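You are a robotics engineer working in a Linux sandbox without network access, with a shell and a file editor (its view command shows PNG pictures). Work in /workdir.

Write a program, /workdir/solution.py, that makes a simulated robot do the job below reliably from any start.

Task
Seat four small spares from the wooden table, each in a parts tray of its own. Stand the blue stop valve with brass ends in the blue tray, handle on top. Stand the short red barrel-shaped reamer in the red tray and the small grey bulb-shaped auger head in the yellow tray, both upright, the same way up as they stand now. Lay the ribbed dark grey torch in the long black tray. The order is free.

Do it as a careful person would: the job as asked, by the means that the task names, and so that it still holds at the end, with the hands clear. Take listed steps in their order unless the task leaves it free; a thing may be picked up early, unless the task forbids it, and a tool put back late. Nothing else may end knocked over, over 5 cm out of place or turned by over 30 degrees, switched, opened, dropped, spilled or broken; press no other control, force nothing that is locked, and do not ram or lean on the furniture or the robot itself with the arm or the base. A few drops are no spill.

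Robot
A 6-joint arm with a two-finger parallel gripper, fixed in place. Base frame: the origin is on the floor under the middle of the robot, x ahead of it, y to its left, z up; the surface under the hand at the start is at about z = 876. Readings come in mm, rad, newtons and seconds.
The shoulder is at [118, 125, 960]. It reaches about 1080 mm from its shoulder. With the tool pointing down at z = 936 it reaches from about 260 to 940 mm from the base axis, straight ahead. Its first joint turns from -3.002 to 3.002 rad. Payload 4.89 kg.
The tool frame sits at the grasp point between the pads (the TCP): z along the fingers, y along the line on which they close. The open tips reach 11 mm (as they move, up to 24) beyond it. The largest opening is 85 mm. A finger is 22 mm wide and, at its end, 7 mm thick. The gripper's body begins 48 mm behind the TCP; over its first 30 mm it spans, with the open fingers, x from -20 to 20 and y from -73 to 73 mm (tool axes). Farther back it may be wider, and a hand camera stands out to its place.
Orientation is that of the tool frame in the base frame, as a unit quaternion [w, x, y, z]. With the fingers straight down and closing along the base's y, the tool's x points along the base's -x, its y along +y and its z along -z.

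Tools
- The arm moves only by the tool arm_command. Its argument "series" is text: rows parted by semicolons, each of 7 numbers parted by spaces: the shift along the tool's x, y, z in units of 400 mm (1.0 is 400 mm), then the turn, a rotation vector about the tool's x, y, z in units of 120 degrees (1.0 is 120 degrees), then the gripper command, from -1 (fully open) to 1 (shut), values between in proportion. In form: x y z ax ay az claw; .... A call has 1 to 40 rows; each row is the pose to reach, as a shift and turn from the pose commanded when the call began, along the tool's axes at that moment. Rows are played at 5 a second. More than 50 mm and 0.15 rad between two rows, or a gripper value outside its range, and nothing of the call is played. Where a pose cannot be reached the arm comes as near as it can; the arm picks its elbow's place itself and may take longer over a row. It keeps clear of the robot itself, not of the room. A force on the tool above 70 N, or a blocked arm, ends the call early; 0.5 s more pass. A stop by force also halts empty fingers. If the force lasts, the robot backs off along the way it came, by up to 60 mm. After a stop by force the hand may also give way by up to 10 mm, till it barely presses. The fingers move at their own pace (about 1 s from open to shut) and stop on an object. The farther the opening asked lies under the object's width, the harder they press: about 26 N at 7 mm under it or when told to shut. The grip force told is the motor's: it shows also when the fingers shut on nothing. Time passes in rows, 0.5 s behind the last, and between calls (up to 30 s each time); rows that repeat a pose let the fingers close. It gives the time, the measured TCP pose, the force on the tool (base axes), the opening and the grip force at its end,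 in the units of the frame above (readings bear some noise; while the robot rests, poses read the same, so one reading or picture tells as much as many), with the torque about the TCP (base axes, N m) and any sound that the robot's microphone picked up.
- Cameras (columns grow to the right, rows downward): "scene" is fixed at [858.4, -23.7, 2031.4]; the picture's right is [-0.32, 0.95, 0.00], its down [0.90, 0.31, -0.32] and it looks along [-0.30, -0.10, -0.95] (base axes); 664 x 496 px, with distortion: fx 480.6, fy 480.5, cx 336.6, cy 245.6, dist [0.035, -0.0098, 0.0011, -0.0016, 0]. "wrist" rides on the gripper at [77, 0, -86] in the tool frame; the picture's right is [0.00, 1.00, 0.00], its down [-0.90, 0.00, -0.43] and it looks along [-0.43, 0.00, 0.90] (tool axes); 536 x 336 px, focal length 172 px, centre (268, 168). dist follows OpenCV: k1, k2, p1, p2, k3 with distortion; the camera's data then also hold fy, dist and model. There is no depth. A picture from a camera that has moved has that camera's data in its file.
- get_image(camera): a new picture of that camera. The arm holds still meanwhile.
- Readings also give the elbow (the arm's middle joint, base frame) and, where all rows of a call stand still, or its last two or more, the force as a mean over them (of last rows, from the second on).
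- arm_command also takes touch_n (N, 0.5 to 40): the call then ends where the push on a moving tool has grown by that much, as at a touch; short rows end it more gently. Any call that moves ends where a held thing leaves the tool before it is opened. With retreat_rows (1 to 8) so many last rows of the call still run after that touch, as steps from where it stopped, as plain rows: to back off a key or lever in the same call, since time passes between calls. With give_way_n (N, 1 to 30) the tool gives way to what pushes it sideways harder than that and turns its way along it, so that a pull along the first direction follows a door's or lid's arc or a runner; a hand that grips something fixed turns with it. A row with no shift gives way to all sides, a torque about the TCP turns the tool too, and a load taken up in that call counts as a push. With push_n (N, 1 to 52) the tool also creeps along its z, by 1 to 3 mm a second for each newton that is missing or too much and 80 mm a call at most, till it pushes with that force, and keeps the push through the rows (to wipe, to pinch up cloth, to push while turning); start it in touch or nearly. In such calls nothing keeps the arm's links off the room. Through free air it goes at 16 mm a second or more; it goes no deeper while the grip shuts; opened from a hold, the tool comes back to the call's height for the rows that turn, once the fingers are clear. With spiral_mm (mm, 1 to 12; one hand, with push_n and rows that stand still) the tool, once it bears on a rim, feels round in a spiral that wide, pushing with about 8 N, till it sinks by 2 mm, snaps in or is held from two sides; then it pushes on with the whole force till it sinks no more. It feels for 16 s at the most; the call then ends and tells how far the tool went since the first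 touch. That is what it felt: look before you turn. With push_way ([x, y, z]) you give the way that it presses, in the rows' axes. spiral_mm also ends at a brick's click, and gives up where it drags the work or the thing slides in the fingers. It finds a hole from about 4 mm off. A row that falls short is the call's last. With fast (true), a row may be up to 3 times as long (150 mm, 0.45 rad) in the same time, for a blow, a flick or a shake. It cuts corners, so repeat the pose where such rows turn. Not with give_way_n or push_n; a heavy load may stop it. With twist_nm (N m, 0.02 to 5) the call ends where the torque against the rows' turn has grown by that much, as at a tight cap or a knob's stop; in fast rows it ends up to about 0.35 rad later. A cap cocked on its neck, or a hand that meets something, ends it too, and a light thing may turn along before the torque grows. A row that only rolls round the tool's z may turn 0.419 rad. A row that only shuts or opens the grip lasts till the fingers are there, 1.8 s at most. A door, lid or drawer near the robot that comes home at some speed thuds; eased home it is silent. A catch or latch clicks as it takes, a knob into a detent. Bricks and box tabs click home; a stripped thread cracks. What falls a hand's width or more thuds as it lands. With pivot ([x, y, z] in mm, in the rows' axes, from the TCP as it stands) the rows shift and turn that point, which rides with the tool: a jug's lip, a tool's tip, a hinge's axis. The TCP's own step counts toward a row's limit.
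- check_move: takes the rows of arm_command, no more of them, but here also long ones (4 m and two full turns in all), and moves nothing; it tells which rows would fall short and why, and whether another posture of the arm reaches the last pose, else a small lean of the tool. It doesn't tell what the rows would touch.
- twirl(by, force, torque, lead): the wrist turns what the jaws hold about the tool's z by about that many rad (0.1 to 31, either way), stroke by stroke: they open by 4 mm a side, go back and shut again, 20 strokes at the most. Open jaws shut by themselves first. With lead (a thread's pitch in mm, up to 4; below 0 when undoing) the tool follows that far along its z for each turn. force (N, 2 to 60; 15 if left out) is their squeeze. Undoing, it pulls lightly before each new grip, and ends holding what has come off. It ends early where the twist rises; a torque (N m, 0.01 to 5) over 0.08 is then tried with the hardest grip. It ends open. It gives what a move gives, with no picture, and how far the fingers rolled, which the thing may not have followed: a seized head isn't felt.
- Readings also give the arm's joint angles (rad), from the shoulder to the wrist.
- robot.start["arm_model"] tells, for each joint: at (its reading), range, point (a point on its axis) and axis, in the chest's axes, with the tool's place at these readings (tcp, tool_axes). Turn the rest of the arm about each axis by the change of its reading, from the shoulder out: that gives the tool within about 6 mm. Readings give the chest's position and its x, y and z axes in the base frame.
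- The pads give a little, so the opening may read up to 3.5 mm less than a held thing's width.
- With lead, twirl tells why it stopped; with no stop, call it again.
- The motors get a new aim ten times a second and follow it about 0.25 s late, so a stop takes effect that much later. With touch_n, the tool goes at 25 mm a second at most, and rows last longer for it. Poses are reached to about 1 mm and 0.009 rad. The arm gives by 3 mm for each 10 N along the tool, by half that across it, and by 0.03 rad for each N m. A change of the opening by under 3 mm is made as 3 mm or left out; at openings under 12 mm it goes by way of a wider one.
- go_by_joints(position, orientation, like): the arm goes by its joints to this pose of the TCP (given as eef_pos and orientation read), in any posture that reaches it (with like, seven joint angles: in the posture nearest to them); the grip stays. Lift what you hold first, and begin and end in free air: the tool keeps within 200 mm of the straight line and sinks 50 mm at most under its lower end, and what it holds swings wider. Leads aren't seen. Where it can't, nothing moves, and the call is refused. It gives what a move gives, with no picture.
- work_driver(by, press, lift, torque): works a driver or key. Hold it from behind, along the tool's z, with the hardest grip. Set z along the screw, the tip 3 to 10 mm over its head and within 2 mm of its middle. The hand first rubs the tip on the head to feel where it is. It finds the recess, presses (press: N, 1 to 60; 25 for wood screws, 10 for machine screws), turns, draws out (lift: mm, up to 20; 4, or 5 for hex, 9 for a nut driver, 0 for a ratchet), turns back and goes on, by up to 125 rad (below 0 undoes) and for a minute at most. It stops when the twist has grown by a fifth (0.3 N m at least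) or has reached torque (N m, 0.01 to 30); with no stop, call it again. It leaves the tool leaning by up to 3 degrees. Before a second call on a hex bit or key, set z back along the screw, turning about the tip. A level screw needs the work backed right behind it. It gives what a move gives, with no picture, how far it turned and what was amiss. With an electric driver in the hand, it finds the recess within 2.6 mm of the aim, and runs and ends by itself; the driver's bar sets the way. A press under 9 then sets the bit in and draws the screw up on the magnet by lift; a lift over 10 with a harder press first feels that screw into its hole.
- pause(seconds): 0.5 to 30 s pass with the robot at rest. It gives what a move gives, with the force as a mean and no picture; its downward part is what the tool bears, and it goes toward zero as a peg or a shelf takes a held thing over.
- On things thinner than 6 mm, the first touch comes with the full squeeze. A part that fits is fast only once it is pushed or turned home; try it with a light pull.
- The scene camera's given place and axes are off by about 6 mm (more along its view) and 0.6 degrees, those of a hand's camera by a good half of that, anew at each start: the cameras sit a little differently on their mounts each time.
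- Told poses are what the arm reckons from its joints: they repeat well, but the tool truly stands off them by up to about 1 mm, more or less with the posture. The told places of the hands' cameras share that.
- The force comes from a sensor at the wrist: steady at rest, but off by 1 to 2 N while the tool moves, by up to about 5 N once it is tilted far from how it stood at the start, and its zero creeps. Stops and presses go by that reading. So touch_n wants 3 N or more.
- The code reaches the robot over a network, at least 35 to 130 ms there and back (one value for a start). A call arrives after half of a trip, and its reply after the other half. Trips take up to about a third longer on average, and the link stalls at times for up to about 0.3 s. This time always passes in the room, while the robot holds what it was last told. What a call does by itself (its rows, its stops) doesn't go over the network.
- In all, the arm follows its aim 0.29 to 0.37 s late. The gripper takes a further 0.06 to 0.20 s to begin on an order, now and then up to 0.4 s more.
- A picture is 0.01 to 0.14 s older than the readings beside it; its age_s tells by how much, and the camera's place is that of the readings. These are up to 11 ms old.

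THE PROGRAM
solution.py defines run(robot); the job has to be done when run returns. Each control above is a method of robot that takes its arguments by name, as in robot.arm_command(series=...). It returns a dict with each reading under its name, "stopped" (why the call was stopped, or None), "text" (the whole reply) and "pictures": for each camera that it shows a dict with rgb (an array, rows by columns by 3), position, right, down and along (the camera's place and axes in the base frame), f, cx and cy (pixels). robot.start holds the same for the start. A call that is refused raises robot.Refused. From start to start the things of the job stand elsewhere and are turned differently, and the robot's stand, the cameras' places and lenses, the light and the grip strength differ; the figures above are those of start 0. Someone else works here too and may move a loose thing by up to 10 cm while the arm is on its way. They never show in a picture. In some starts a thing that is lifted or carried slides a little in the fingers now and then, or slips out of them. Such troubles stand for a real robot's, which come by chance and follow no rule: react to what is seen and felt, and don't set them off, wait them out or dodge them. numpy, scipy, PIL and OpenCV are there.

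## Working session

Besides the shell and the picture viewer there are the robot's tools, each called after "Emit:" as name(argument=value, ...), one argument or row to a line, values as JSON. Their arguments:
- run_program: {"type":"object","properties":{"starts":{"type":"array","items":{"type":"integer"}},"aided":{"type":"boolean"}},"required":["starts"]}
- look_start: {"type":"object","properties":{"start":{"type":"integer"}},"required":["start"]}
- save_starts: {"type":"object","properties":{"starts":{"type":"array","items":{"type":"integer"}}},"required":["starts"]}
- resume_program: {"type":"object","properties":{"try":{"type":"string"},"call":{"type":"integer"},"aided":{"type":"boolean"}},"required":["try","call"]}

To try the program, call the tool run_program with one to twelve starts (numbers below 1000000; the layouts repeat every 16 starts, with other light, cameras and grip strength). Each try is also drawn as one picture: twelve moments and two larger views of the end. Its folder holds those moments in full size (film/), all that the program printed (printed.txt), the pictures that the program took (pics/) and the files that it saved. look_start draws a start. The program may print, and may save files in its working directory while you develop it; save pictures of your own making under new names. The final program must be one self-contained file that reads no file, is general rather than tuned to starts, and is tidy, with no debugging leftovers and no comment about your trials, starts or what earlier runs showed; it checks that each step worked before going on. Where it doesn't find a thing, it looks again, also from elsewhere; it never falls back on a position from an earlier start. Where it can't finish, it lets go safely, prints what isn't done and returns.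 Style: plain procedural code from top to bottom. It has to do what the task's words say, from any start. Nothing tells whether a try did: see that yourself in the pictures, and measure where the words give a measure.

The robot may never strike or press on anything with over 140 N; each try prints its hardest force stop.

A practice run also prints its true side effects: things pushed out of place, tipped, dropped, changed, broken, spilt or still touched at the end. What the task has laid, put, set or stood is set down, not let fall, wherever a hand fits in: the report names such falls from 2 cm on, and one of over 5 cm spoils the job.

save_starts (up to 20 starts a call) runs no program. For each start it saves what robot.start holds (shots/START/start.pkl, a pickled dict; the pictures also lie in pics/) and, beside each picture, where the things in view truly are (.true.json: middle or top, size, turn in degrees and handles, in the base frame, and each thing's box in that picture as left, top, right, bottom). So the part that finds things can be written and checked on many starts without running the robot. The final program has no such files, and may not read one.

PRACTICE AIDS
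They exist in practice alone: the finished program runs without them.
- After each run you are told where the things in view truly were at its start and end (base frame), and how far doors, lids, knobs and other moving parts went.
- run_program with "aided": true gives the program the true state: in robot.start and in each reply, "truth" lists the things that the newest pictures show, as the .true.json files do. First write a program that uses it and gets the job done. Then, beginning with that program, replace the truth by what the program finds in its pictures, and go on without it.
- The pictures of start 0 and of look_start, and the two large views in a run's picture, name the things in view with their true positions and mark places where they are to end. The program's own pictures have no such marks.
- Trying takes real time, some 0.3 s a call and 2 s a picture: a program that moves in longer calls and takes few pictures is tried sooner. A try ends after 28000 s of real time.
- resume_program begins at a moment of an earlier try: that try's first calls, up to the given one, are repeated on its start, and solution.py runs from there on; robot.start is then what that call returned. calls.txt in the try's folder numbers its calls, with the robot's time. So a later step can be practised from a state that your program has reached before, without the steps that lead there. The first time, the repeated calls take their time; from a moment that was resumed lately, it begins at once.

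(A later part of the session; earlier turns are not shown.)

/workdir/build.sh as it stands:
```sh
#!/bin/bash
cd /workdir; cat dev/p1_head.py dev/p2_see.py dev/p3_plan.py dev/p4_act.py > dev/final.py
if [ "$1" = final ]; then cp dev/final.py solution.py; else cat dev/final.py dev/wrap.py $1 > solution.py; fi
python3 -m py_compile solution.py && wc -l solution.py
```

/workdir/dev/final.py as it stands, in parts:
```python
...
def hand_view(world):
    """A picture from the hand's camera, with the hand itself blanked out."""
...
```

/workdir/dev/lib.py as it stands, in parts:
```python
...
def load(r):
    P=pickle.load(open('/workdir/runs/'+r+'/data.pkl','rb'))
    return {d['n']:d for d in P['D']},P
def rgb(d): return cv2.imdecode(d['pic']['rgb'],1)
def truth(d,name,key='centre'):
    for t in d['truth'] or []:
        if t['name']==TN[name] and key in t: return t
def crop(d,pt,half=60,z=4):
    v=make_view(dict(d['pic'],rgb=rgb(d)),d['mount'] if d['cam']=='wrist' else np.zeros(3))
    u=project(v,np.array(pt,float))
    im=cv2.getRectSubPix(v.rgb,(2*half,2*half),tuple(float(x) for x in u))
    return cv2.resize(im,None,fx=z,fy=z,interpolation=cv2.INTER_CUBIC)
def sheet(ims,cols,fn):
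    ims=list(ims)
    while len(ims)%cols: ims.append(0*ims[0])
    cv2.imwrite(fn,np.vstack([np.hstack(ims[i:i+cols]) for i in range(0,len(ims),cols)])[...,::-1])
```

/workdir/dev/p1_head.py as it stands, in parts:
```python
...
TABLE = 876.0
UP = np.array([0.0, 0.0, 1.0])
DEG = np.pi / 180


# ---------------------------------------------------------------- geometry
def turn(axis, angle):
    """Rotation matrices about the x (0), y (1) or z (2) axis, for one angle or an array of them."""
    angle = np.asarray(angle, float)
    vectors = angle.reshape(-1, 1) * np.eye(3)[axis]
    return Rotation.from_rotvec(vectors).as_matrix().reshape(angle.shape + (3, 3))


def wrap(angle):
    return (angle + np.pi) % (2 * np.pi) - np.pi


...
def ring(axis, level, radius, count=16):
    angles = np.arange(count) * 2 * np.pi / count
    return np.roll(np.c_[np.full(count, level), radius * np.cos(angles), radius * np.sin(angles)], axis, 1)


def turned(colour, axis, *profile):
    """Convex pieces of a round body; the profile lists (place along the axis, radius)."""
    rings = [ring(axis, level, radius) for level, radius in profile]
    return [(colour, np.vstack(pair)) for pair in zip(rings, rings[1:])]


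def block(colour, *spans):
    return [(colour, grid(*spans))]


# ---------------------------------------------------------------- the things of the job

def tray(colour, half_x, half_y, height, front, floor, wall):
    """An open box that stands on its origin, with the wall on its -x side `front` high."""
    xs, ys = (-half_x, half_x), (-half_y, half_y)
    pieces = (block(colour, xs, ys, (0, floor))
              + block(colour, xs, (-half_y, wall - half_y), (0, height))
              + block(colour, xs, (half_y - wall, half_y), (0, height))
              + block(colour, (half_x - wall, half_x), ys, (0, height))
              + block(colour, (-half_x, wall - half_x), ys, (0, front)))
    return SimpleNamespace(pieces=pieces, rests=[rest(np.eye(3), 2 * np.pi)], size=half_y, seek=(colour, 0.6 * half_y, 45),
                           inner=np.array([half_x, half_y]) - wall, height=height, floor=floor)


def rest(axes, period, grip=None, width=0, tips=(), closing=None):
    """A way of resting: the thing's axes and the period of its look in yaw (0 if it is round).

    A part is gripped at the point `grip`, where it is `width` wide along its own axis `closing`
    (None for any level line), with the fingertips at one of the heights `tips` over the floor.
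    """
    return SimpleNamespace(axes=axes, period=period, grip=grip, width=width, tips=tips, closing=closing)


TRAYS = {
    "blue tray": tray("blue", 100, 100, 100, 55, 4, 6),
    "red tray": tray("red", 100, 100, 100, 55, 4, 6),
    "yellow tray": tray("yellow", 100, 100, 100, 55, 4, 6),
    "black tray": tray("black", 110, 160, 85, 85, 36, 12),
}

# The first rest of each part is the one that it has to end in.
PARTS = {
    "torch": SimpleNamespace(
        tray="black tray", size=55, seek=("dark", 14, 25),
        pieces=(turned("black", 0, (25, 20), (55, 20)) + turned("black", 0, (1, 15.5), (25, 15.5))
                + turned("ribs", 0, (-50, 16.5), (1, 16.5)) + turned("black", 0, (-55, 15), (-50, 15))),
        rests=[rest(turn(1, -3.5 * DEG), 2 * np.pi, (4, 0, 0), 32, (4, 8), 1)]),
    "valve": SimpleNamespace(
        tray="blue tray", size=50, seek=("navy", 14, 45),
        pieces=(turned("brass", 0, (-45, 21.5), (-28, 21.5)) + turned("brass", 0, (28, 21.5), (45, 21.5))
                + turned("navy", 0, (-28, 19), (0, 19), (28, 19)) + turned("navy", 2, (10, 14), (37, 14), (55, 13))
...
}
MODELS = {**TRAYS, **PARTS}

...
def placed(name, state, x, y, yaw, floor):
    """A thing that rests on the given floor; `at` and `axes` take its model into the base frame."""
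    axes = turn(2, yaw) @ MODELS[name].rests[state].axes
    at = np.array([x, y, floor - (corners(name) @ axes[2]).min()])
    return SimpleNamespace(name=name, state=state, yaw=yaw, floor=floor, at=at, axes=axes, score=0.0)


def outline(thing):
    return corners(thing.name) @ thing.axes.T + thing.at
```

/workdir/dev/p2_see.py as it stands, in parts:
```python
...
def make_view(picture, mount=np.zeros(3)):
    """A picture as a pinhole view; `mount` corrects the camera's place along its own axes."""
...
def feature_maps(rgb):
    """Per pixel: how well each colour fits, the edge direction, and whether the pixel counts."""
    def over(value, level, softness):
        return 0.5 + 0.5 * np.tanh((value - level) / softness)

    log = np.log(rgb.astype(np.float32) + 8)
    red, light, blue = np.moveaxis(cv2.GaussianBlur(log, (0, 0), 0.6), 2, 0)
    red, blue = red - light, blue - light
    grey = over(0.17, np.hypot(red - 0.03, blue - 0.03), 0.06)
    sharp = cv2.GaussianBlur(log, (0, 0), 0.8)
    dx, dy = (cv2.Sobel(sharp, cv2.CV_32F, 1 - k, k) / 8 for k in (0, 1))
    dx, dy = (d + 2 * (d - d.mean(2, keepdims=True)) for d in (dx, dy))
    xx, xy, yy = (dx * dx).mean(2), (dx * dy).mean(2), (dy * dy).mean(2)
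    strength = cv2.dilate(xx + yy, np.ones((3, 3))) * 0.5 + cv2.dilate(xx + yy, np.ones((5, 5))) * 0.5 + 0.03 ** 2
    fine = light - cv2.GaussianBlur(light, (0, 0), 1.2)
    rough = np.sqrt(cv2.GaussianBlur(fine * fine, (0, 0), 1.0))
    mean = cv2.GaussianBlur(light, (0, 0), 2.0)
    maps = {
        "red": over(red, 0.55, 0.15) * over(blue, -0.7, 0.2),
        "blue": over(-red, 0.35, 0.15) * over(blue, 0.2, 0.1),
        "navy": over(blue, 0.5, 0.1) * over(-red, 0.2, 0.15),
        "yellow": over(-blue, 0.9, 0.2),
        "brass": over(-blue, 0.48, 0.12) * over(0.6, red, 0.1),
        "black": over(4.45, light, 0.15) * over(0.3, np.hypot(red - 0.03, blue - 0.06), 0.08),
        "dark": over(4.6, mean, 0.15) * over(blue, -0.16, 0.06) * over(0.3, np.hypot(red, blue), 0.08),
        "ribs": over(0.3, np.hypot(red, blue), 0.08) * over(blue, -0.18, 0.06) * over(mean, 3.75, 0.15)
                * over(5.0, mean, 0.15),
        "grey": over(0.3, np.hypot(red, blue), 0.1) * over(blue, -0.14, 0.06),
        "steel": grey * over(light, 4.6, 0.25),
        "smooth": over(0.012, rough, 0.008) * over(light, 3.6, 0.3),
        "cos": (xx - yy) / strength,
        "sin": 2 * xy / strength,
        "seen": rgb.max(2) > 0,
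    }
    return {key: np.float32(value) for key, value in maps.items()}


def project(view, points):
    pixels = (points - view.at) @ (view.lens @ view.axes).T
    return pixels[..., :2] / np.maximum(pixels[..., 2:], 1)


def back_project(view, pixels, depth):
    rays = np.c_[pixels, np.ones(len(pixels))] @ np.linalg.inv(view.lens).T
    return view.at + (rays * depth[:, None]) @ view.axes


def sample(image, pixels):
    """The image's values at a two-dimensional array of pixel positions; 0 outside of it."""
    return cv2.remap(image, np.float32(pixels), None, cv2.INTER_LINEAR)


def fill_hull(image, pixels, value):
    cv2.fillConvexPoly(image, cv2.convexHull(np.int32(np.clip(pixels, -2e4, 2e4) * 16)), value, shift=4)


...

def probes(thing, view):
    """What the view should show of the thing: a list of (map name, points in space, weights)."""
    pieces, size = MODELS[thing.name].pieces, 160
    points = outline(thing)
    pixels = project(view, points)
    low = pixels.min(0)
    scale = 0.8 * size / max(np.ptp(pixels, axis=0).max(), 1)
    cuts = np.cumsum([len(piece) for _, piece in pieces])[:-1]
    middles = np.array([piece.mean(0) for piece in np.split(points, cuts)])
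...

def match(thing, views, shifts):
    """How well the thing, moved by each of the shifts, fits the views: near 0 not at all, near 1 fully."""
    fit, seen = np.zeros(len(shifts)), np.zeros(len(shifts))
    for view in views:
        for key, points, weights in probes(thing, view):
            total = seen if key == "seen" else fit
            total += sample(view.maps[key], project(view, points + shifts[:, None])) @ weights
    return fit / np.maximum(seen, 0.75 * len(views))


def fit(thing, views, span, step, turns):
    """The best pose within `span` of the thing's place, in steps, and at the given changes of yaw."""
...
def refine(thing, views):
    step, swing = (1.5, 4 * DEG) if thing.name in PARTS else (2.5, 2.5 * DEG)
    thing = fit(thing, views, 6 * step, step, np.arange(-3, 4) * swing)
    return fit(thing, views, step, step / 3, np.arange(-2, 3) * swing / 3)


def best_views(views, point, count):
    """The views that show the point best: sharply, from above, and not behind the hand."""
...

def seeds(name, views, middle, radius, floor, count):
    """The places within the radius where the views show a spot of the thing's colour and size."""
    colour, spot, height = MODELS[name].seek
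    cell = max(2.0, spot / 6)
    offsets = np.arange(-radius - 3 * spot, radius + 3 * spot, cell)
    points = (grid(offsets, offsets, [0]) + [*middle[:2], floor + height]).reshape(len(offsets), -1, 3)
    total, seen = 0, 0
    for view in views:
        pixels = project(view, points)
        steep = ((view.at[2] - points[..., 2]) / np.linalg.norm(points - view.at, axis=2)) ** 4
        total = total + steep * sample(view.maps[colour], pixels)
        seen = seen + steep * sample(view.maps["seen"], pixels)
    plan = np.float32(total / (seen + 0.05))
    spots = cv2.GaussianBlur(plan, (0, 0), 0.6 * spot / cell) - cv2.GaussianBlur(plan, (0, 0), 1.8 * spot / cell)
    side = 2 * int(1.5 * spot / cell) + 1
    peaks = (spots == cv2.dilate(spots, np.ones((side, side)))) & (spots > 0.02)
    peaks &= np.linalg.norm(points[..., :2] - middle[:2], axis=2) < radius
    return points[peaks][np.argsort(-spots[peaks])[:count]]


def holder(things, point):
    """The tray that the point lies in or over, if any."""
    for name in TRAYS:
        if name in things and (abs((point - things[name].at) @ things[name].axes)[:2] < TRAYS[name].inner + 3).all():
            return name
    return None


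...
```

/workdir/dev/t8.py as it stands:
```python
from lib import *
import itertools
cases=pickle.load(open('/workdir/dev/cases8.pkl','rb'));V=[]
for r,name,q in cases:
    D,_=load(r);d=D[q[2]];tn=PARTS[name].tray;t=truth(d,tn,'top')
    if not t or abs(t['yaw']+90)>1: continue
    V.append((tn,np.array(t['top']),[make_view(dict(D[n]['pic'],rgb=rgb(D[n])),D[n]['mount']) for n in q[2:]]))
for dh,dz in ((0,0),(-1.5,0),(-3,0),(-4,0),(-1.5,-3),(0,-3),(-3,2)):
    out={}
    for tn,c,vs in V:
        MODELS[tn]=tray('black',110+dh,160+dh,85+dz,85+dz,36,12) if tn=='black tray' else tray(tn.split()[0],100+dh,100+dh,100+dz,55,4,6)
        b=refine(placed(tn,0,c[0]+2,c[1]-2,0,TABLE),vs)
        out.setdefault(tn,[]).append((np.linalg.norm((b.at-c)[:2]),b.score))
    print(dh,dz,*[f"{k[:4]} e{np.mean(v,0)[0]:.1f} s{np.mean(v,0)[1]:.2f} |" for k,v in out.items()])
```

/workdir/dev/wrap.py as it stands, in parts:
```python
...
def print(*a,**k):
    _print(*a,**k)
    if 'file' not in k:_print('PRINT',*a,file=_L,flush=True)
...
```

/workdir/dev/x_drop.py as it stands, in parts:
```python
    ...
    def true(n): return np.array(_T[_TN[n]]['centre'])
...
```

```bash
cd /workdir && cp -r dev dev_v1 && python3 - <<'E'
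s=open('dev/p1_head.py').read()
a=s.index('# ---------------------------------------------------------------- the things of the job')
b=s.index('MODELS = {**TRAYS, **PARTS}')
new='''# ---------------------------------------------------------------- the things of the job

def rest(axes, period, seek, grips=(), grain=None, paint=None, then=0):
    """A way of resting: the thing's axes, and the period of its look in yaw (0 if it is round).

    seek: the colour, radius and height of a spot by which it is noticed.
    grips: each a point, the axis to close along (None for any level line), the width there, and
    the heights over the floor that the fingertips may take.
    grain: a colour that shows stripes, and the axis across them.
    paint: colours that look different in this rest. then: the rest to bring it into next.
    """
    grips = [SimpleNamespace(point=np.array(point, float), closing=closing, width=width, tips=tips)
             for point, closing, width, tips in grips]
    return SimpleNamespace(axes=axes, period=period, seek=seek, grips=grips, grain=grain, paint=paint or {}, then=then)


def tray(colour, half_x, half_y, height, front, floor, wall):
    """An open box that stands on its origin, with the wall on its -x side `front` high."""
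    xs, ys = (-half_x, half_x), (-half_y, half_y)
    pieces = (block(colour, xs, ys, (0, floor))
              + block(colour, xs, (-half_y, wall - half_y), (0, height))
              + block(colour, xs, (half_y - wall, half_y), (0, height))
              + block(colour, (half_x - wall, half_x), ys, (0, height))
              + block(colour, (-half_x, wall - half_x), ys, (0, front)))
    return SimpleNamespace(pieces=pieces, rests=[rest(np.eye(3), FULL_TURN, (colour, 0.6 * half_y, 45))], size=half_y,
                           inner=np.array([half_x, half_y]) - wall, wall=wall, height=height, floor=floor)


TRAYS = {
    "blue tray": tray("blue", 99, 99, 100, 55, 4, 5),
    "red tray": tray("red", 99, 99, 100, 55, 4, 5),
    "yellow tray": tray("yellow", 99, 99, 100, 55, 4, 5),
    "black tray": tray("black", 108, 158, 85, 85, 36, 10),
}

# The first rest of each part is the one that it has to end in; the others are those after a fall.
PARTS = {
    "auger head": SimpleNamespace(
        tray="yellow tray", size=30,
        pieces=turned("smooth", 2, (-26, 14.3), (-2, 19.5), (26, 7.2)) + turned("steel", 2, (26, 7.2), (42, 5)),
        rests=[rest(np.eye(3), 0, ("steel", 6, 68), [((0, 0, -2), None, 39, (3, 8))]),
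               rest(turn(1, 108 * DEG), FULL_TURN, ("pale", 13, 22), [((0, 0, -2), 1, 39, (2, 6))],
                    paint={"smooth": "pale", "steel": "pale"})]),
    "valve": SimpleNamespace(
        tray="blue tray", size=50,
        pieces=(turned("brass", 0, (-45, 22), (-28, 22)) + turned("brass", 0, (28, 22), (45, 22))
                + turned("navy", 0, (-28, 19), (0, 19), (28, 19)) + turned("navy", 2, (10, 14), (34, 14))
                + turned("brass", 2, (34, 7), (42, 7)) + turned("navy", 2, (42, 13), (55, 11))
                + block("navy", (-25, 25), (-6, 6), (55, 70))),
        rests=[rest(np.eye(3), np.pi, ("navy", 14, 45), [((0, 0, 30), 1, 28, (39,)), ((0, 0, 60), 0, 50, (62,))]),
               rest(turn(0, 45 * DEG), FULL_TURN, ("navy", 14, 40), [((0, 0, 62), 0, 50, (45, 52))]),
               rest(turn(0, 97 * DEG), FULL_TURN, ("navy", 14, 25), [((0, 0, 62), 0, 50, (2,))]),
               rest(turn(1, 111 * DEG), FULL_TURN, ("brass", 16, 88), [((0, 0, 26), 1, 28, (14, 22))]),
               rest(turn(1, 90 * DEG), FULL_TURN, ("brass", 16, 88), [((0, 0, 26), 1, 28, (22, 30))])]),
    "reamer": SimpleNamespace(
        tray="red tray", size=30,
        pieces=(turned("red", 2, (-25, 22), (-19, 25.5), (19, 25.5), (25, 23))
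                + turned("grey", 2, (25, 19.5), (25.1, 19.5))),
        rests=[rest(np.eye(3), 0, ("red", 22, 35), [((0, 0, 2), None, 50, (5, 15, 24))]),
               rest(turn(1, 90 * DEG), FULL_TURN, ("red", 22, 30), [((0, 0, 0), 1, 51, (3, 10)), ((0, 0, 0), 2, 50, (6, 14))],
                    grain=("red", 1)),
               rest(turn(1, 180 * DEG), 0, ("red", 22, 35), [((0, 0, 0), None, 50, (5, 15))], then=1)]),
    "torch": SimpleNamespace(
        tray="black tray", size=55,
        pieces=(turned("black", 0, (25, 20), (55, 20)) + turned("black", 0, (1, 15.5), (25, 15.5))
                + turned("ribs", 0, (-50, 16.5), (1, 16.5)) + turned("black", 0, (-55, 15), (-50, 15))),
        rests=[rest(turn(1, -3.5 * DEG), FULL_TURN, ("dark", 14, 25), [((4, 0, 0), 1, 32, (2, 6))], grain=("ribs", 0))]),
}
'''
s=s[:a]+new+s[b:]
s=s.replace('DEG = np.pi / 180\n','DEG = np.pi / 180\nFULL_TURN = 2 * np.pi\n').replace('(angle + np.pi) % (2 * np.pi)','(angle + np.pi) % FULL_TURN').replace('np.arange(count) * 2 * np.pi / count','np.arange(count) * FULL_TURN / count')
open('dev/p1_head.py','w').write(s)

s=open('dev/p2_see.py').read()
a=s.index('def probes(');b=s.index('def match(')
s=s[:a]+'''def contour(view, points, spacing):
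    """Points along the silhouette of a convex piece, with the step in the picture from each to the next."""
    hull = points[cv2.convexHull(np.float32(project(view, points)), returnPoints=False)[:, 0]]
    hull = np.vstack([hull, hull[0]])
    run = np.r_[0, np.cumsum(np.linalg.norm(np.diff(hull, axis=0), axis=1))]
    marks = np.arange(spacing / 2, run[-1], spacing)
    behind, ahead = (np.stack([np.interp(marks + side, run, axis) for axis in hull.T], 1) for side in (-0.2, 0.2))
    return behind, project(view, ahead) - project(view, behind)


def probes(thing, view):
    """What the view should show of the thing: a list of (map name, points in space, weights)."""
    model, size = MODELS[thing.name], 160
    how = model.rests[thing.state]
    pieces = [(how.paint.get(colour, colour), points @ thing.axes.T + thing.at) for colour, points in model.pieces]
    pieces.sort(key=lambda piece: -np.linalg.norm(piece[1].mean(0) - view.at))
    extent = np.clip(project(view, outline(thing)), -100, 750)
    scale = 0.8 * size / max(np.ptp(extent, axis=0).max(), 1)
    low = extent.min(0) - 0.1 * size / scale
    index = np.zeros((size, size), np.uint8)
    for k, (_, points) in enumerate(pieces):
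        fill_hull(index, (project(view, points) - low) * scale, k + 1)
    depths = np.array([0] + [(points.mean(0) - view.at) @ view.axes[2] for _, points in pieces])
    masks = {colour: np.float32([False] + [c == colour for c, _ in pieces])[index] for colour, _ in pieces}
    cores = {colour: np.argwhere(cv2.erode(mask, np.ones((5, 5)))) for colour, mask in masks.items()}
    shares = {colour: len(core) ** 0.3 for colour, core in cores.items() if len(core) > 10}
    found = []
    for colour, share in shares.items():
        share /= sum(shares.values())
        row, column = cores[colour][np.linspace(0, len(cores[colour]) - 1, 37).astype(int)].T
        core = back_project(view, np.c_[column, row] / scale + low, depths[index[row, column]])
        found.append((colour, core, np.full(37, 0.5 * share / 37)))
        if how.grain and how.grain[0] == colour:
            du, dv = project(view, thing.at + thing.axes[:, how.grain[1]]) - project(view, thing.at)
            found += slopes(core, np.arctan2(dv, du), np.full(37, 0.5 * share / 37))
        edge, steps = map(np.vstack, zip(*(contour(view, points, model.size / 11) for c, points in pieces if c == colour)))
        lengths = np.linalg.norm(steps, axis=1) + 1e-9
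        pixels, normals = project(view, edge), steps[:, ::-1] * [1, -1] / lengths[:, None]
        inside, outside = (sample(masks[colour], ((pixels - low) * scale + side * normals)[None])[0] for side in (-2, 3))
        keep = (inside > 0.5) & (outside < 0.5)
        if keep.any():
            edge, pixels, normals, weights = edge[keep], pixels[keep], normals[keep], share * lengths[keep] / lengths[keep].sum()
            halo = back_project(view, pixels + normals * max(1.5, 3 / scale), (edge - view.at) @ view.axes[2])
            found += slopes(edge, np.arctan2(normals[:, 1], normals[:, 0]), 0.6 * weights)
            found += [(colour, halo, -0.25 * weights), ("seen", edge, weights)]
    return found


def slopes(points, angles, weights):
    """Probes for edges whose brightness changes along the given directions in the picture."""
    return [("cos", points, weights * np.cos(2 * angles)), ("sin", points, weights * np.sin(2 * angles))]


'''+s[b:]
s=s.replace('''    maps = {
        "red"''','''    tint = np.hypot(red - 0.03, blue - 0.03)
    ground = cv2.medianBlur(np.uint8(np.clip(tint * 80, 0, 255)), 71) / 80
    maps = {
        "red"''').replace('''        "smooth":''','''        "pale": over(0.6 * ground, tint, 0.04 + 0.15 * ground) * over(light, 4.0, 0.2) * over(0.05, rough, 0.02),
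        "smooth":''').replace('''    grey = over(0.17, np.hypot(red - 0.03, blue - 0.03), 0.06)\n''','').replace('"steel": grey *','"steel": over(0.17, tint, 0.06) *')
a=s.index('def seeds(');b=s.index('    cell = max(2.0')
s=s[:a]+'''def seeds(seek, views, middle, radius, floor, count):
    """The places within the radius where the views show a spot of the colour and size sought."""
    colour, spot, height = seek
'''+s[b:]
a=s.index('def holder(')
s=s[:a]+'''def beyond_walls(box, points):
    """How far the points lie outside of the tray's inner space; negative within it."""
    return (abs((points - box.at) @ box.axes)[..., :2] - TRAYS[box.name].inner).max(-1)


def holder(things, point):
    """The tray that the point lies in or over, if any."""
    return next((name for name in TRAYS if name in things and beyond_walls(things[name], point) < 2), None)


def floor_at(things, point):
    name = holder(things, point)
    return TABLE + (TRAYS[name].floor if name else 0)


def in_a_wall(part, things):
    """Whether the part, as it was fitted, would pass through the wall of a tray."""
    spans = [(beyond_walls(things[name], outline(part)), TRAYS[name].wall) for name in TRAYS if name in things]
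    return any(span.max() > 8 and span.min() < wall - 8 for span, wall in spans)


def search(name, views, things, middle, radius, count, states=(0,)):
    """Poses of the thing near the middle that fit the views, the best first. Trays nearby are searched all over."""
    model, found = MODELS[name], []
    boxes = [things[key] for key in TRAYS if key in things and name in PARTS and radius < 250
             and beyond_walls(things[key], middle) < 40]
    for state in states:
        how = model.rests[state]
        starts = [(seed, 0.6 * model.size) for seed in seeds(how.seek, views, middle, radius, floor_at(things, middle), count)]
        starts += [(box.at, TRAYS[box.name].inner.max() - 18) for box in boxes if box.name == model.tray and (how.grain or not state)]
        rough = []
        for seed, span in starts:
            chosen = best_views(views, seed, 2)
            if chosen:
                thing = placed(name, state, *seed[:2], 0.0, floor_at(things, seed))
                rough.append((fit(thing, chosen, span, model.size / 12, np.arange(0, how.period, 15 * DEG)), chosen))
        rough = [item for item in rough if name in TRAYS or not in_a_wall(item[0], things)]
        found += [refine(*item) for item in sorted(rough, key=lambda item: -item[0].score)[:2]]
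    return sorted(found, key=lambda thing: -thing.score)

'''
open('dev/p2_see.py','w').write(s)
E
./build.sh; sed -i 's/for dh,dz in .*/for dh,dz in ((0,0),(-1,0),(-2,0),(-3,0),(-1,-2)):/' dev/t8.py; time python3 dev/t8.py
```

```text
1043 solution.py
0 0 yell e3.7 s0.69 | blue e3.4 s0.64 | red  e6.1 s0.78 | blac e12.8 s0.68 |
-1 0 yell e4.9 s0.70 | blue e4.7 s0.66 | red  e4.3 s0.76 | blac e7.4 s0.70 |
-2 0 yell e3.8 s0.72 | blue e5.8 s0.66 | red  e3.7 s0.77 | blac e4.3 s0.71 |
-3 0 yell e3.7 s0.72 | blue e7.2 s0.66 | red  e6.5 s0.76 | blac e6.4 s0.71 |
-1 -2 yell e3.8 s0.72 | blue e4.7 s0.65 | red  e4.1 s0.78 | blac e4.1 s0.72 |
real	0m12.252s
user	0m11.957s
sys	0m0.472s
```

```bash
cd /workdir && python3 - <<'E'
s=open('dev/p2_see.py').read()
a=s.index('            halo = back_project(');b=s.index('    return found\n\n\ndef slopes')
s=s[:a]+'''            found += [("seen", edge, weights)] + slopes(edge, np.arctan2(normals[:, 1], normals[:, 0]), 0.6 * weights)
            for offset, worth in ((-1.5, 0.2), (1.5, -0.25)):
                found.append((colour, back_project(view, pixels + offset * normals, (edge - view.at) @ view.axes[2]), worth * weights))
'''+s[b:]
s=s.replace('found.append((colour, core, np.full(37, 0.5 * share / 37)))','found.append((colour, core, np.full(37, 0.3 * share / 37)))')
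open('dev/p2_see.py','w').write(s)
E
./build.sh; python3 dev/t8.py
cat > dev/t7.py <<'E'
from lib import *
cases=pickle.load(open('/workdir/dev/cases8.pkl','rb'));ims=[]
for s,name,k in ((8,'reamer',2),(10,'auger head',2),(10,'torch',2),(8,'valve',2)):
    r,_,q=[c for c in cases if c[0]==f'008_start{s}' and c[1]==name][0]
    D,_=load(r);d=D[q[k]];tn=PARTS[name].tray;t=truth(d,tn,'top')
    v=make_view(dict(d['pic'],rgb=rgb(d)),d['mount']);z=1.4
    im=cv2.resize(v.rgb,None,fx=z,fy=z,interpolation=cv2.INTER_CUBIC)
    b=placed(tn,0,*t['top'][:2],0,TABLE)
    for key,p,w in probes(b,v):
        if key in('cos','sin','seen'): continue
        u=(project(v,p)+.5)*z-.5
        for x in u: cv2.circle(im,tuple(int(round(a)) for a in x),1,(0,255,0) if w[0]>0 else (255,0,255),-1)
    ims.append(im)
sheet(ims,2,'/workdir/dev/o.png')
E
python3 dev/t7.py
```

```text
1043 solution.py
0 0 yell e3.0 s0.62 | blue e3.3 s0.57 | red  e4.3 s0.65 | blac e9.3 s0.56 |
-1 0 yell e3.4 s0.63 | blue e4.8 s0.58 | red  e6.2 s0.65 | blac e4.5 s0.60 |
-2 0 yell e3.8 s0.64 | blue e5.9 s0.59 | red  e6.9 s0.66 | blac e3.3 s0.63 |
-3 0 yell e4.5 s0.64 | blue e7.4 s0.58 | red  e8.3 s0.65 | blac e3.6 s0.63 |
-1 -2 yell e3.8 s0.64 | blue e4.9 s0.58 | red  e5.5 s0.65 | blac e2.6 s0.64 |
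```

View /workdir/dev/o.png

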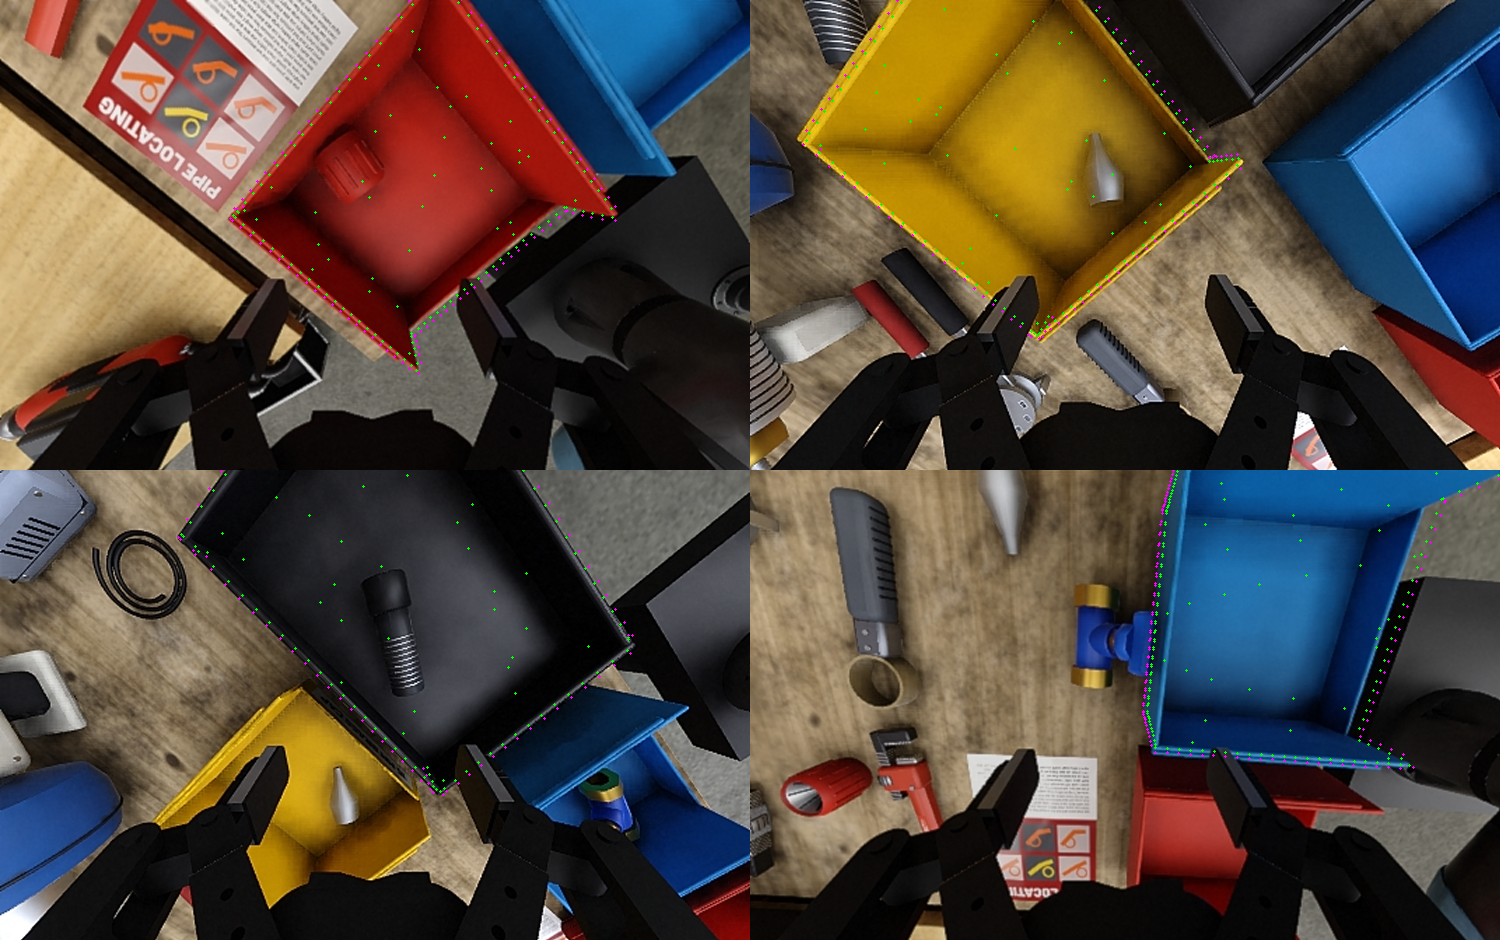

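```bash
cd /workdir && cat > dev/t8.py <<'E'
from lib import *
cases=pickle.load(open('/workdir/dev/cases8.pkl','rb'));V=[]
for r,name,q in cases:
    D,_=load(r);d=D[q[2]];tn=PARTS[name].tray;t=truth(d,tn,'top')
    if not t or abs(t['yaw']+90)>1: continue
    V.append((tn,np.array(t['top']),[make_view(dict(D[n]['pic'],rgb=rgb(D[n])),D[n]['mount']) for n in q[2:]]))
def ev(black,h,H,fr,full=False):
    o=[]
    for tn,c,vs in V:
        if (tn=='black tray')!=black: continue
        MODELS[tn]=tray('black',h+10,h+60,H,H,36,12) if black else tray(tn.split()[0],h,h,H,fr,4,6)
        b=placed(tn,0,c[0],c[1],0,TABLE)
        if full: b=refine(b,vs);o.append(np.r_[(b.at-c)[:2],b.score])
        else: o.append(match(b,vs,np.zeros((1,3)))[0])
    return np.array(o) if full else np.mean(o)
for fr in (36,40,44,48): print('front',fr,[f'{ev(False,h,H,fr):.2f}' for h in (99,100,101,102) for H in (97,100)])
print('black',[f'{h},{H}:{ev(True,h,H,0):.2f}' for h in (97,98,99,100) for H in (80,82.5,85)])
for a in ((False,100,100,42),(False,101,100,42),(False,101,100,45),(True,98,85,0),(True,99,83,0)):
    o=ev(*a,True);print(a,'rms',np.sqrt((o[:,:2]**2).mean(0)),'max',abs(o[:,:2]).max(0),o[:,2].mean().round(2),o[:,2].min().round(2))
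E
python3 dev/t8.py
```

```text
front 36 ['0.50', '0.50', '0.53', '0.53', '0.52', '0.52', '0.50', '0.49']
front 40 ['0.52', '0.52', '0.53', '0.54', '0.52', '0.52', '0.49', '0.49']
front 44 ['0.52', '0.51', '0.53', '0.53', '0.52', '0.52', '0.49', '0.48']
front 48 ['0.51', '0.50', '0.52', '0.52', '0.50', '0.50', '0.47', '0.47']
black ['97,80:0.49', '97,82.5:0.48', '97,85:0.52', '98,80:0.50', '98,82.5:0.53', '98,85:0.54', '99,80:0.55', '99,82.5:0.55', '99,85:0.51', '100,80:0.55', '100,82.5:0.53', '100,85:0.47']
(False, 100, 100, 42) rms [2.3 3.5] max [5.  6.7] 0.66 0.51
(False, 101, 100, 42) rms [2.  3.1] max [5.  6.7] 0.64 0.55
(False, 101, 100, 45) rms [2.  3.1] max [5.  6.7] 0.63 0.54
(True, 98, 85, 0) rms [3.2 2.1] max [7.5 3.3] 0.63 0.56
(True, 99, 83, 0) rms [3.2 1.5] max [7.5 2.5] 0.64 0.58
```

```bash
cd /workdir && sed -i 's/tray("\(blue\|red\|yellow\)", 99, 99, 100, 55, 4, 5)/tray("\1", 100.5, 100.5, 100, 42, 4, 6.5)/; s/tray("black", 108, 158, 85, 85, 36, 10)/tray("black", 109, 159, 84, 84, 36, 11)/' dev/p1_head.py && ./build.sh && cat >> dev/lib.py <<'E'
def hview(d):
    w=NS(robot=NS(get_image=lambda camera:{'pictures':{'wrist':dict(d['pic'],rgb=rgb(d))}}),mount=d['mount'],reply={'width':d['width']},pose=d['pose'])
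    return hand_view(w)
TR={'blue tray':(420,-130),'red tray':(420,110),'yellow tray':(670,-370),'black tray':(430,-450)}
def true_trays(r,d):
    s=int(r.split('start')[1])%16;o={}
    for k,c in TR.items():
        t=truth(d,k,'top')
        o[k]=placed(k,0,*t['top'][:2],np.radians(t['yaw']+90),TABLE) if t else placed(k,0,c[0],c[1]+50*(s in(2,5,7,15)),0,TABLE)
    return o
def true_state(name,t):
    x=t['tilt'];z=t['centre'][2]
    if name=='torch': return 0 if z<935 else None
    if z>930: return None
    if x<5: return 0
    if name=='valve': return {45:1,97:2,111:3,90:4}.get(x)
    return 2 if x>170 else 1
E
cat > dev/t9.py <<'E'
from lib import *
import glob,time,os
from multiprocessing import Pool
cv2.setNumThreads(1)
def pairs(runs):
    o=[]
    for r in runs:
        D,_=load(r);ns=sorted(D);seen=set()
        for n in ns:
            d=D[n]
            if d['who'].startswith('hand_view<look') and 'survey' not in d['who'] and n+2 in D and D[n+2]['who']==d['who'] and abs(np.linalg.norm(d['pose'][:3]-D[n+2]['pose'][:3])-43)<3:
                for name in PARTS:
                    t=truth(d,name)
                    if t and np.linalg.norm((np.array(t['centre'])-d['pic']['position'])[:2])<120:
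                        k=(name,tuple(t['centre']),tuple(np.round(np.array(d['pic']['position'])/40)))
                        if k not in seen and true_state(name,t) is not None: seen.add(k);o.append((r,n,name))
    return o
def one(c):
    r,n,name=c;D,_=load(r);d=D[n];t=truth(d,name);vs=[hview(d),hview(D[n+2])];T=true_trays(r,d);st=true_state(name,t)
    t0=time.time();mid=np.r_[(vs[0].at+vs[1].at)[:2]/2,896]
    f=search(name,vs,T,mid,190,5,range(len(PARTS[name].rests)))
    e=lambda p:np.linalg.norm((p.at-t['centre'])[:2])
    good=[p for p in f if p.state==st and e(p)<14];wrong=[p for p in f if p.state!=st and e(p)<40];false=[p for p in f if e(p)>=40]
    g=lambda l:l[0].score if l else 0
    return (name,st,holder(T,np.array(t['centre'])) or 'table',r[4:],n,g(good),g(wrong),g(false),e(good[0]) if good else -1,time.time()-t0)
if __name__=='__main__':
    runs=sorted(os.path.basename(x) for p in sys.argv[2:] for x in glob.glob('/workdir/runs/'+p))
    C=[c for c in pairs(runs) if sys.argv[1] in('all',c[2][:5])]
    R=Pool(2).map(one,C,1);K={}
    for x in R:K.setdefault(x[:3],[]).append(x)
    for k,v in sorted(K.items()):
        a=np.array([x[5:] for x in v]);print(*k,len(v),'true %.2f-%.2f-%.2f'%(a[:,0].min(),np.median(a[:,0]),a[:,0].max()),'other %.2f false %.2f'%(a[:,1].max(),a[:,2].max()),'margin %.2f'%(a[:,0]-a[:,1:3].max(1)).min(),'err %.1f t %.1f'%(a[:,3].max(),a[:,4].mean()))
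        for x in v:
            if x[5]<max(x[6:8])+0.03:print('     ',x[3],x[4],np.round(x[5:8],2).tolist())
E
time OMP_NUM_THREADS=1 python3 dev/t9.py all '006*' '007*' '008*'
```

```text
1043 solution.py
auger head 0 table 14 true 0.42-0.49-0.55 other 0.42 false 0.43 margin -0.01 err 3.7 t 1.4
      start4 164 [0.43, 0.42, 0.33]
      start4 186 [0.42, 0.23, 0.43]
auger head 0 yellow tray 3 true 0.45-0.47-0.48 other 0.25 false 0.27 margin 0.20 err 3.0 t 1.6
auger head 1 table 8 true 0.52-0.65-0.71 other 0.37 false 0.44 margin 0.20 err 8.5 t 1.5
auger head 1 yellow tray 6 true 0.59-0.64-0.68 other 0.35 false 0.42 margin 0.17 err 11.2 t 1.6
reamer 0 red tray 15 true 0.59-0.64-0.68 other 0.00 false 0.56 margin 0.08 err 3.2 t 7.2
reamer 0 table 13 true 0.00-0.86-0.89 other 0.74 false 0.46 margin -0.43 err 3.6 t 1.4
      start10 75 [0.0, 0.0, 0.43]
reamer 1 red tray 9 true 0.00-0.00-0.65 other 0.24 false 0.62 margin -0.62 err 3.9 t 7.8
      start6 95 [0.0, 0.0, 0.55]
      start6 99 [0.0, 0.0, 0.54]
      start7 120 [0.0, 0.23, 0.57]
      start7 124 [0.0, 0.21, 0.54]
      start8 92 [0.0, 0.22, 0.58]
      start8 96 [0.0, 0.22, 0.57]
      start9 91 [0.0, 0.22, 0.36]
      start9 95 [0.0, 0.21, 0.62]
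reamer 1 table 2 true 0.69-0.69-0.70 other 0.48 false 0.57 margin 0.13 err 1.0 t 7.9
torch 0 black tray 19 true 0.00-0.00-0.49 other 0.00 false 0.47 margin -0.47 err 6.3 t 5.5
      start1 60 [0.0, 0.0, 0.39]
      start3 48 [0, 0, 0]
      start4 66 [0, 0, 0]
      start5 46 [0.0, 0.0, 0.36]
      start5 76 [0.0, 0.0, 0.47]
      start10 116 [0.0, 0.0, 0.38]
      start6 124 [0.0, 0.0, 0.39]
      start7 145 [0.0, 0.0, 0.39]
      start8 116 [0, 0, 0]
      start9 130 [0.0, 0.0, 0.4]
      start9 134 [0.0, 0.0, 0.34]
torch 0 table 17 true 0.52-0.61-0.64 other 0.00 false 0.38 margin 0.17 err 3.9 t 2.0
valve 0 blue tray 4 true 0.44-0.51-0.59 other 0.43 false 0.21 margin 0.05 err 3.0 t 9.8
valve 0 table 18 true 0.57-0.61-0.73 other 0.50 false 0.26 margin 0.12 err 4.3 t 5.6
valve 1 blue tray 4 true 0.00-0.26-0.55 other 0.53 false 0.26 margin -0.53 err 8.0 t 9.3
      start10 67 [0.0, 0.53, 0.0]
      start10 71 [0.0, 0.49, 0.22]
valve 1 table 2 true 0.64-0.64-0.64 other 0.55 false 0.24 margin 0.09 err 8.2 t 10.2
valve 2 table 1 true 0.63-0.63-0.63 other 0.53 false 0.22 margin 0.10 err 12.2 t 8.8
valve 3 table 2 true 0.58-0.59-0.61 other 0.47 false 0.27 margin 0.14 err 9.6 t 8.3
real	5m18.621s
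user	10m20.982s
sys	0m9.587s
```

```bash
cd /workdir && cat > dev/t10.py <<'E'
from t9 import *
def truepose(c):
    r,n,name=c;D,_=load(r);d=D[n];t=truth(d,name);vs=[hview(d),hview(D[n+2])];T=true_trays(r,d);st=true_state(name,t)
    cen=np.array(t['centre']);off={'valve':10.5,'auger head':8}.get(name,0);best=None
    per=PARTS[name].rests[st].period
    yaws=[0] if not per else np.radians(t['yaw']+np.array([0,180])) if name=='torch' or (name=='valve' and st<3) else np.arange(0,per,10*DEG)
    for y in yaws:
        p=placed(name,st,0,0,y,floor_at(T,cen));p=placed(name,st,*(cen-off*p.axes[:,2])[:2],y,p.floor)
        p=fit(p,vs,3,1,[0])
        if best is None or p.score>best.score:best=p
    return c,st,holder(T,cen) or 'table',fit(best,vs,1,.5,np.arange(-4,5,2)*DEG)
def terms(p,vs):
    o={}
    for v in vs:
        last=None;k=0
        for key,pts,w in probes(p,v):
            val=(sample(v.maps[key],project(v,pts)[None])@w)[0]/len(vs)
            if key not in('cos','sin','seen') and len(w)==37 and w.std()<1e-9: last=key;tag='core';k=0
            elif key=='seen': k=1;continue
            elif key in('cos','sin'): tag='edge' if k else 'grain'
            else: tag='in' if w[0]>0 else 'out'
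            a=o.setdefault((last,tag),[0,0]);a[0]+=val
            if key not in('cos','sin'):a[1]+=w.sum()/len(vs)
            elif key=='cos': cw=w
            else: a[1]+=np.hypot(cw,w).sum()/len(vs)
    return {k:v[0]/v[1] for k,v in o.items()}
def job(x):
    c,st,h,p=x;D,_=load(c[0]);vs=[hview(D[c[1]]),hview(D[c[1]+2])];p=fit(p,vs,1.5,.5,[0]);return (c[2],st,h),terms(p,vs),p.score
if __name__=='__main__':
    f='/workdir/dev/true.pkl'
    if not os.path.exists(f):
        runs=sorted(os.path.basename(x) for p in('006*','007*','008*') for x in glob.glob('/workdir/runs/'+p))
        pickle.dump(Pool(2).map(truepose,pairs(runs),1),open(f,'wb'))
    X=[x for x in pickle.load(open(f,'rb')) if sys.argv[1] in('all',x[0][2][:5])];K={}
    for k,t,s in Pool(2).map(job,X,1):K.setdefault(k,[]).append((t,s))
    for k,v in sorted(K.items()):
        s=[b for a,b in v];print(*k,len(v),'%.2f-%.2f'%(min(s),np.median(s)),*['%s.%s %.2f'%(*q,np.mean([a[q] for a,b in v if q in a])) for q in v[0][0]])
E
time OMP_NUM_THREADS=1 python3 dev/t10.py all
```

```text
auger head 0 table 14 0.43-0.49 smooth.core 0.48 smooth.edge 0.45 smooth.in 0.37 smooth.out 0.18 steel.core 0.80 steel.edge 0.38 steel.in 0.78 steel.out 0.27
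auger head 0 yellow tray 3 0.45-0.46 smooth.core 0.43 smooth.edge 0.44 smooth.in 0.33 smooth.out 0.38 steel.core 0.70 steel.edge 0.50 steel.in 0.59 steel.out 0.02
auger head 1 table 8 0.52-0.64 pale.core 0.71 pale.edge 0.53 pale.in 0.46 pale.out 0.04
auger head 1 yellow tray 6 0.59-0.64 pale.core 0.71 pale.edge 0.57 pale.in 0.47 pale.out 0.05
reamer 0 red tray 15 0.58-0.64 red.core 0.97 red.edge 0.34 red.in 0.93 red.out 0.94 grey.core 0.80 grey.edge 0.64 grey.in 0.62 grey.out 0.00
reamer 0 table 13 0.77-0.85 red.core 0.97 red.edge 0.64 red.in 0.96 red.out 0.26 grey.core 0.90 grey.edge 0.74 grey.in 0.77 grey.out 0.00
reamer 1 red tray 9 0.58-0.63 red.core 0.99 red.grain 0.26 red.edge 0.44 red.in 0.99 red.out 1.00
reamer 1 table 2 0.71-0.73 red.core 1.00 red.grain 0.19 red.edge 0.44 red.in 0.99 red.out 0.58
torch 0 black tray 19 0.36-0.43 black.core 0.91 black.edge 0.32 black.in 0.93 black.out 0.86 ribs.core 0.80 ribs.grain 0.14 ribs.edge 0.16 ribs.in 0.56 ribs.out 0.49
torch 0 table 17 0.52-0.59 black.core 0.91 black.edge 0.54 black.in 0.73 black.out 0.20 ribs.core 0.81 ribs.grain 0.07 ribs.edge 0.24 ribs.in 0.52 ribs.out 0.20
valve 0 blue tray 4 0.44-0.50 brass.core 0.70 brass.edge 0.39 brass.in 0.21 brass.out 0.00 navy.core 0.83 navy.edge 0.30 navy.in 0.69 navy.out 0.37
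valve 0 table 18 0.57-0.61 brass.core 0.92 brass.edge 0.45 brass.in 0.78 brass.out 0.15 navy.core 0.84 navy.edge 0.47 navy.in 0.46 navy.out 0.15
valve 1 blue tray 4 0.53-0.54 brass.core 0.73 brass.edge 0.46 brass.in 0.25 brass.out 0.00 navy.core 0.94 navy.edge 0.39 navy.in 0.84 navy.out 0.53
valve 1 table 2 0.64-0.64 brass.core 0.93 brass.edge 0.43 brass.in 0.67 brass.out 0.16 navy.core 0.90 navy.edge 0.49 navy.in 0.65 navy.out 0.21
valve 2 table 1 0.63-0.63 navy.core 0.81 navy.edge 0.50 navy.in 0.48 navy.out 0.07 brass.core 0.92 brass.edge 0.38 brass.in 0.70 brass.out 0.06
valve 3 table 2 0.58-0.59 brass.core 0.84 brass.edge 0.47 brass.in 0.71 brass.out 0.25 navy.core 0.75 navy.edge 0.48 navy.in 0.44 navy.out 0.19
real	0m20.954s
user	0m36.806s
sys	0m3.585s
```

```bash
cd /workdir && cat > dev/t7.py <<'E'
from lib import *
X=[x for x in pickle.load(open('/workdir/dev/true.pkl','rb')) if x[0][2]=='auger head' and x[1]==0 and x[2]=='table'];ims=[];im2=[]
for c,st,h,p in X[:12:2]+X[1:12:2]:
    D,_=load(c[0]);d=D[c[1]];v=hview(d);u=project(v,p.at);z=5;H=25
    im=crop(d,p.at,H,z);ims.append(im)
sheet(ims,6,'/workdir/dev/o.png');print([x[0][:2] for x in X[:12:2]+X[1:12:2]])
E
python3 dev/t7.py
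```

```text
[('006_start0', 94), ('007_start4', 160), ('007_start4', 172), ('007_start4', 190), ('008_start10', 27), ('008_start6', 27), ('006_start0', 144), ('007_start4', 164), ('007_start4', 186), ('007_start5', 182), ('008_start11', 27), ('008_start7', 27)]
```

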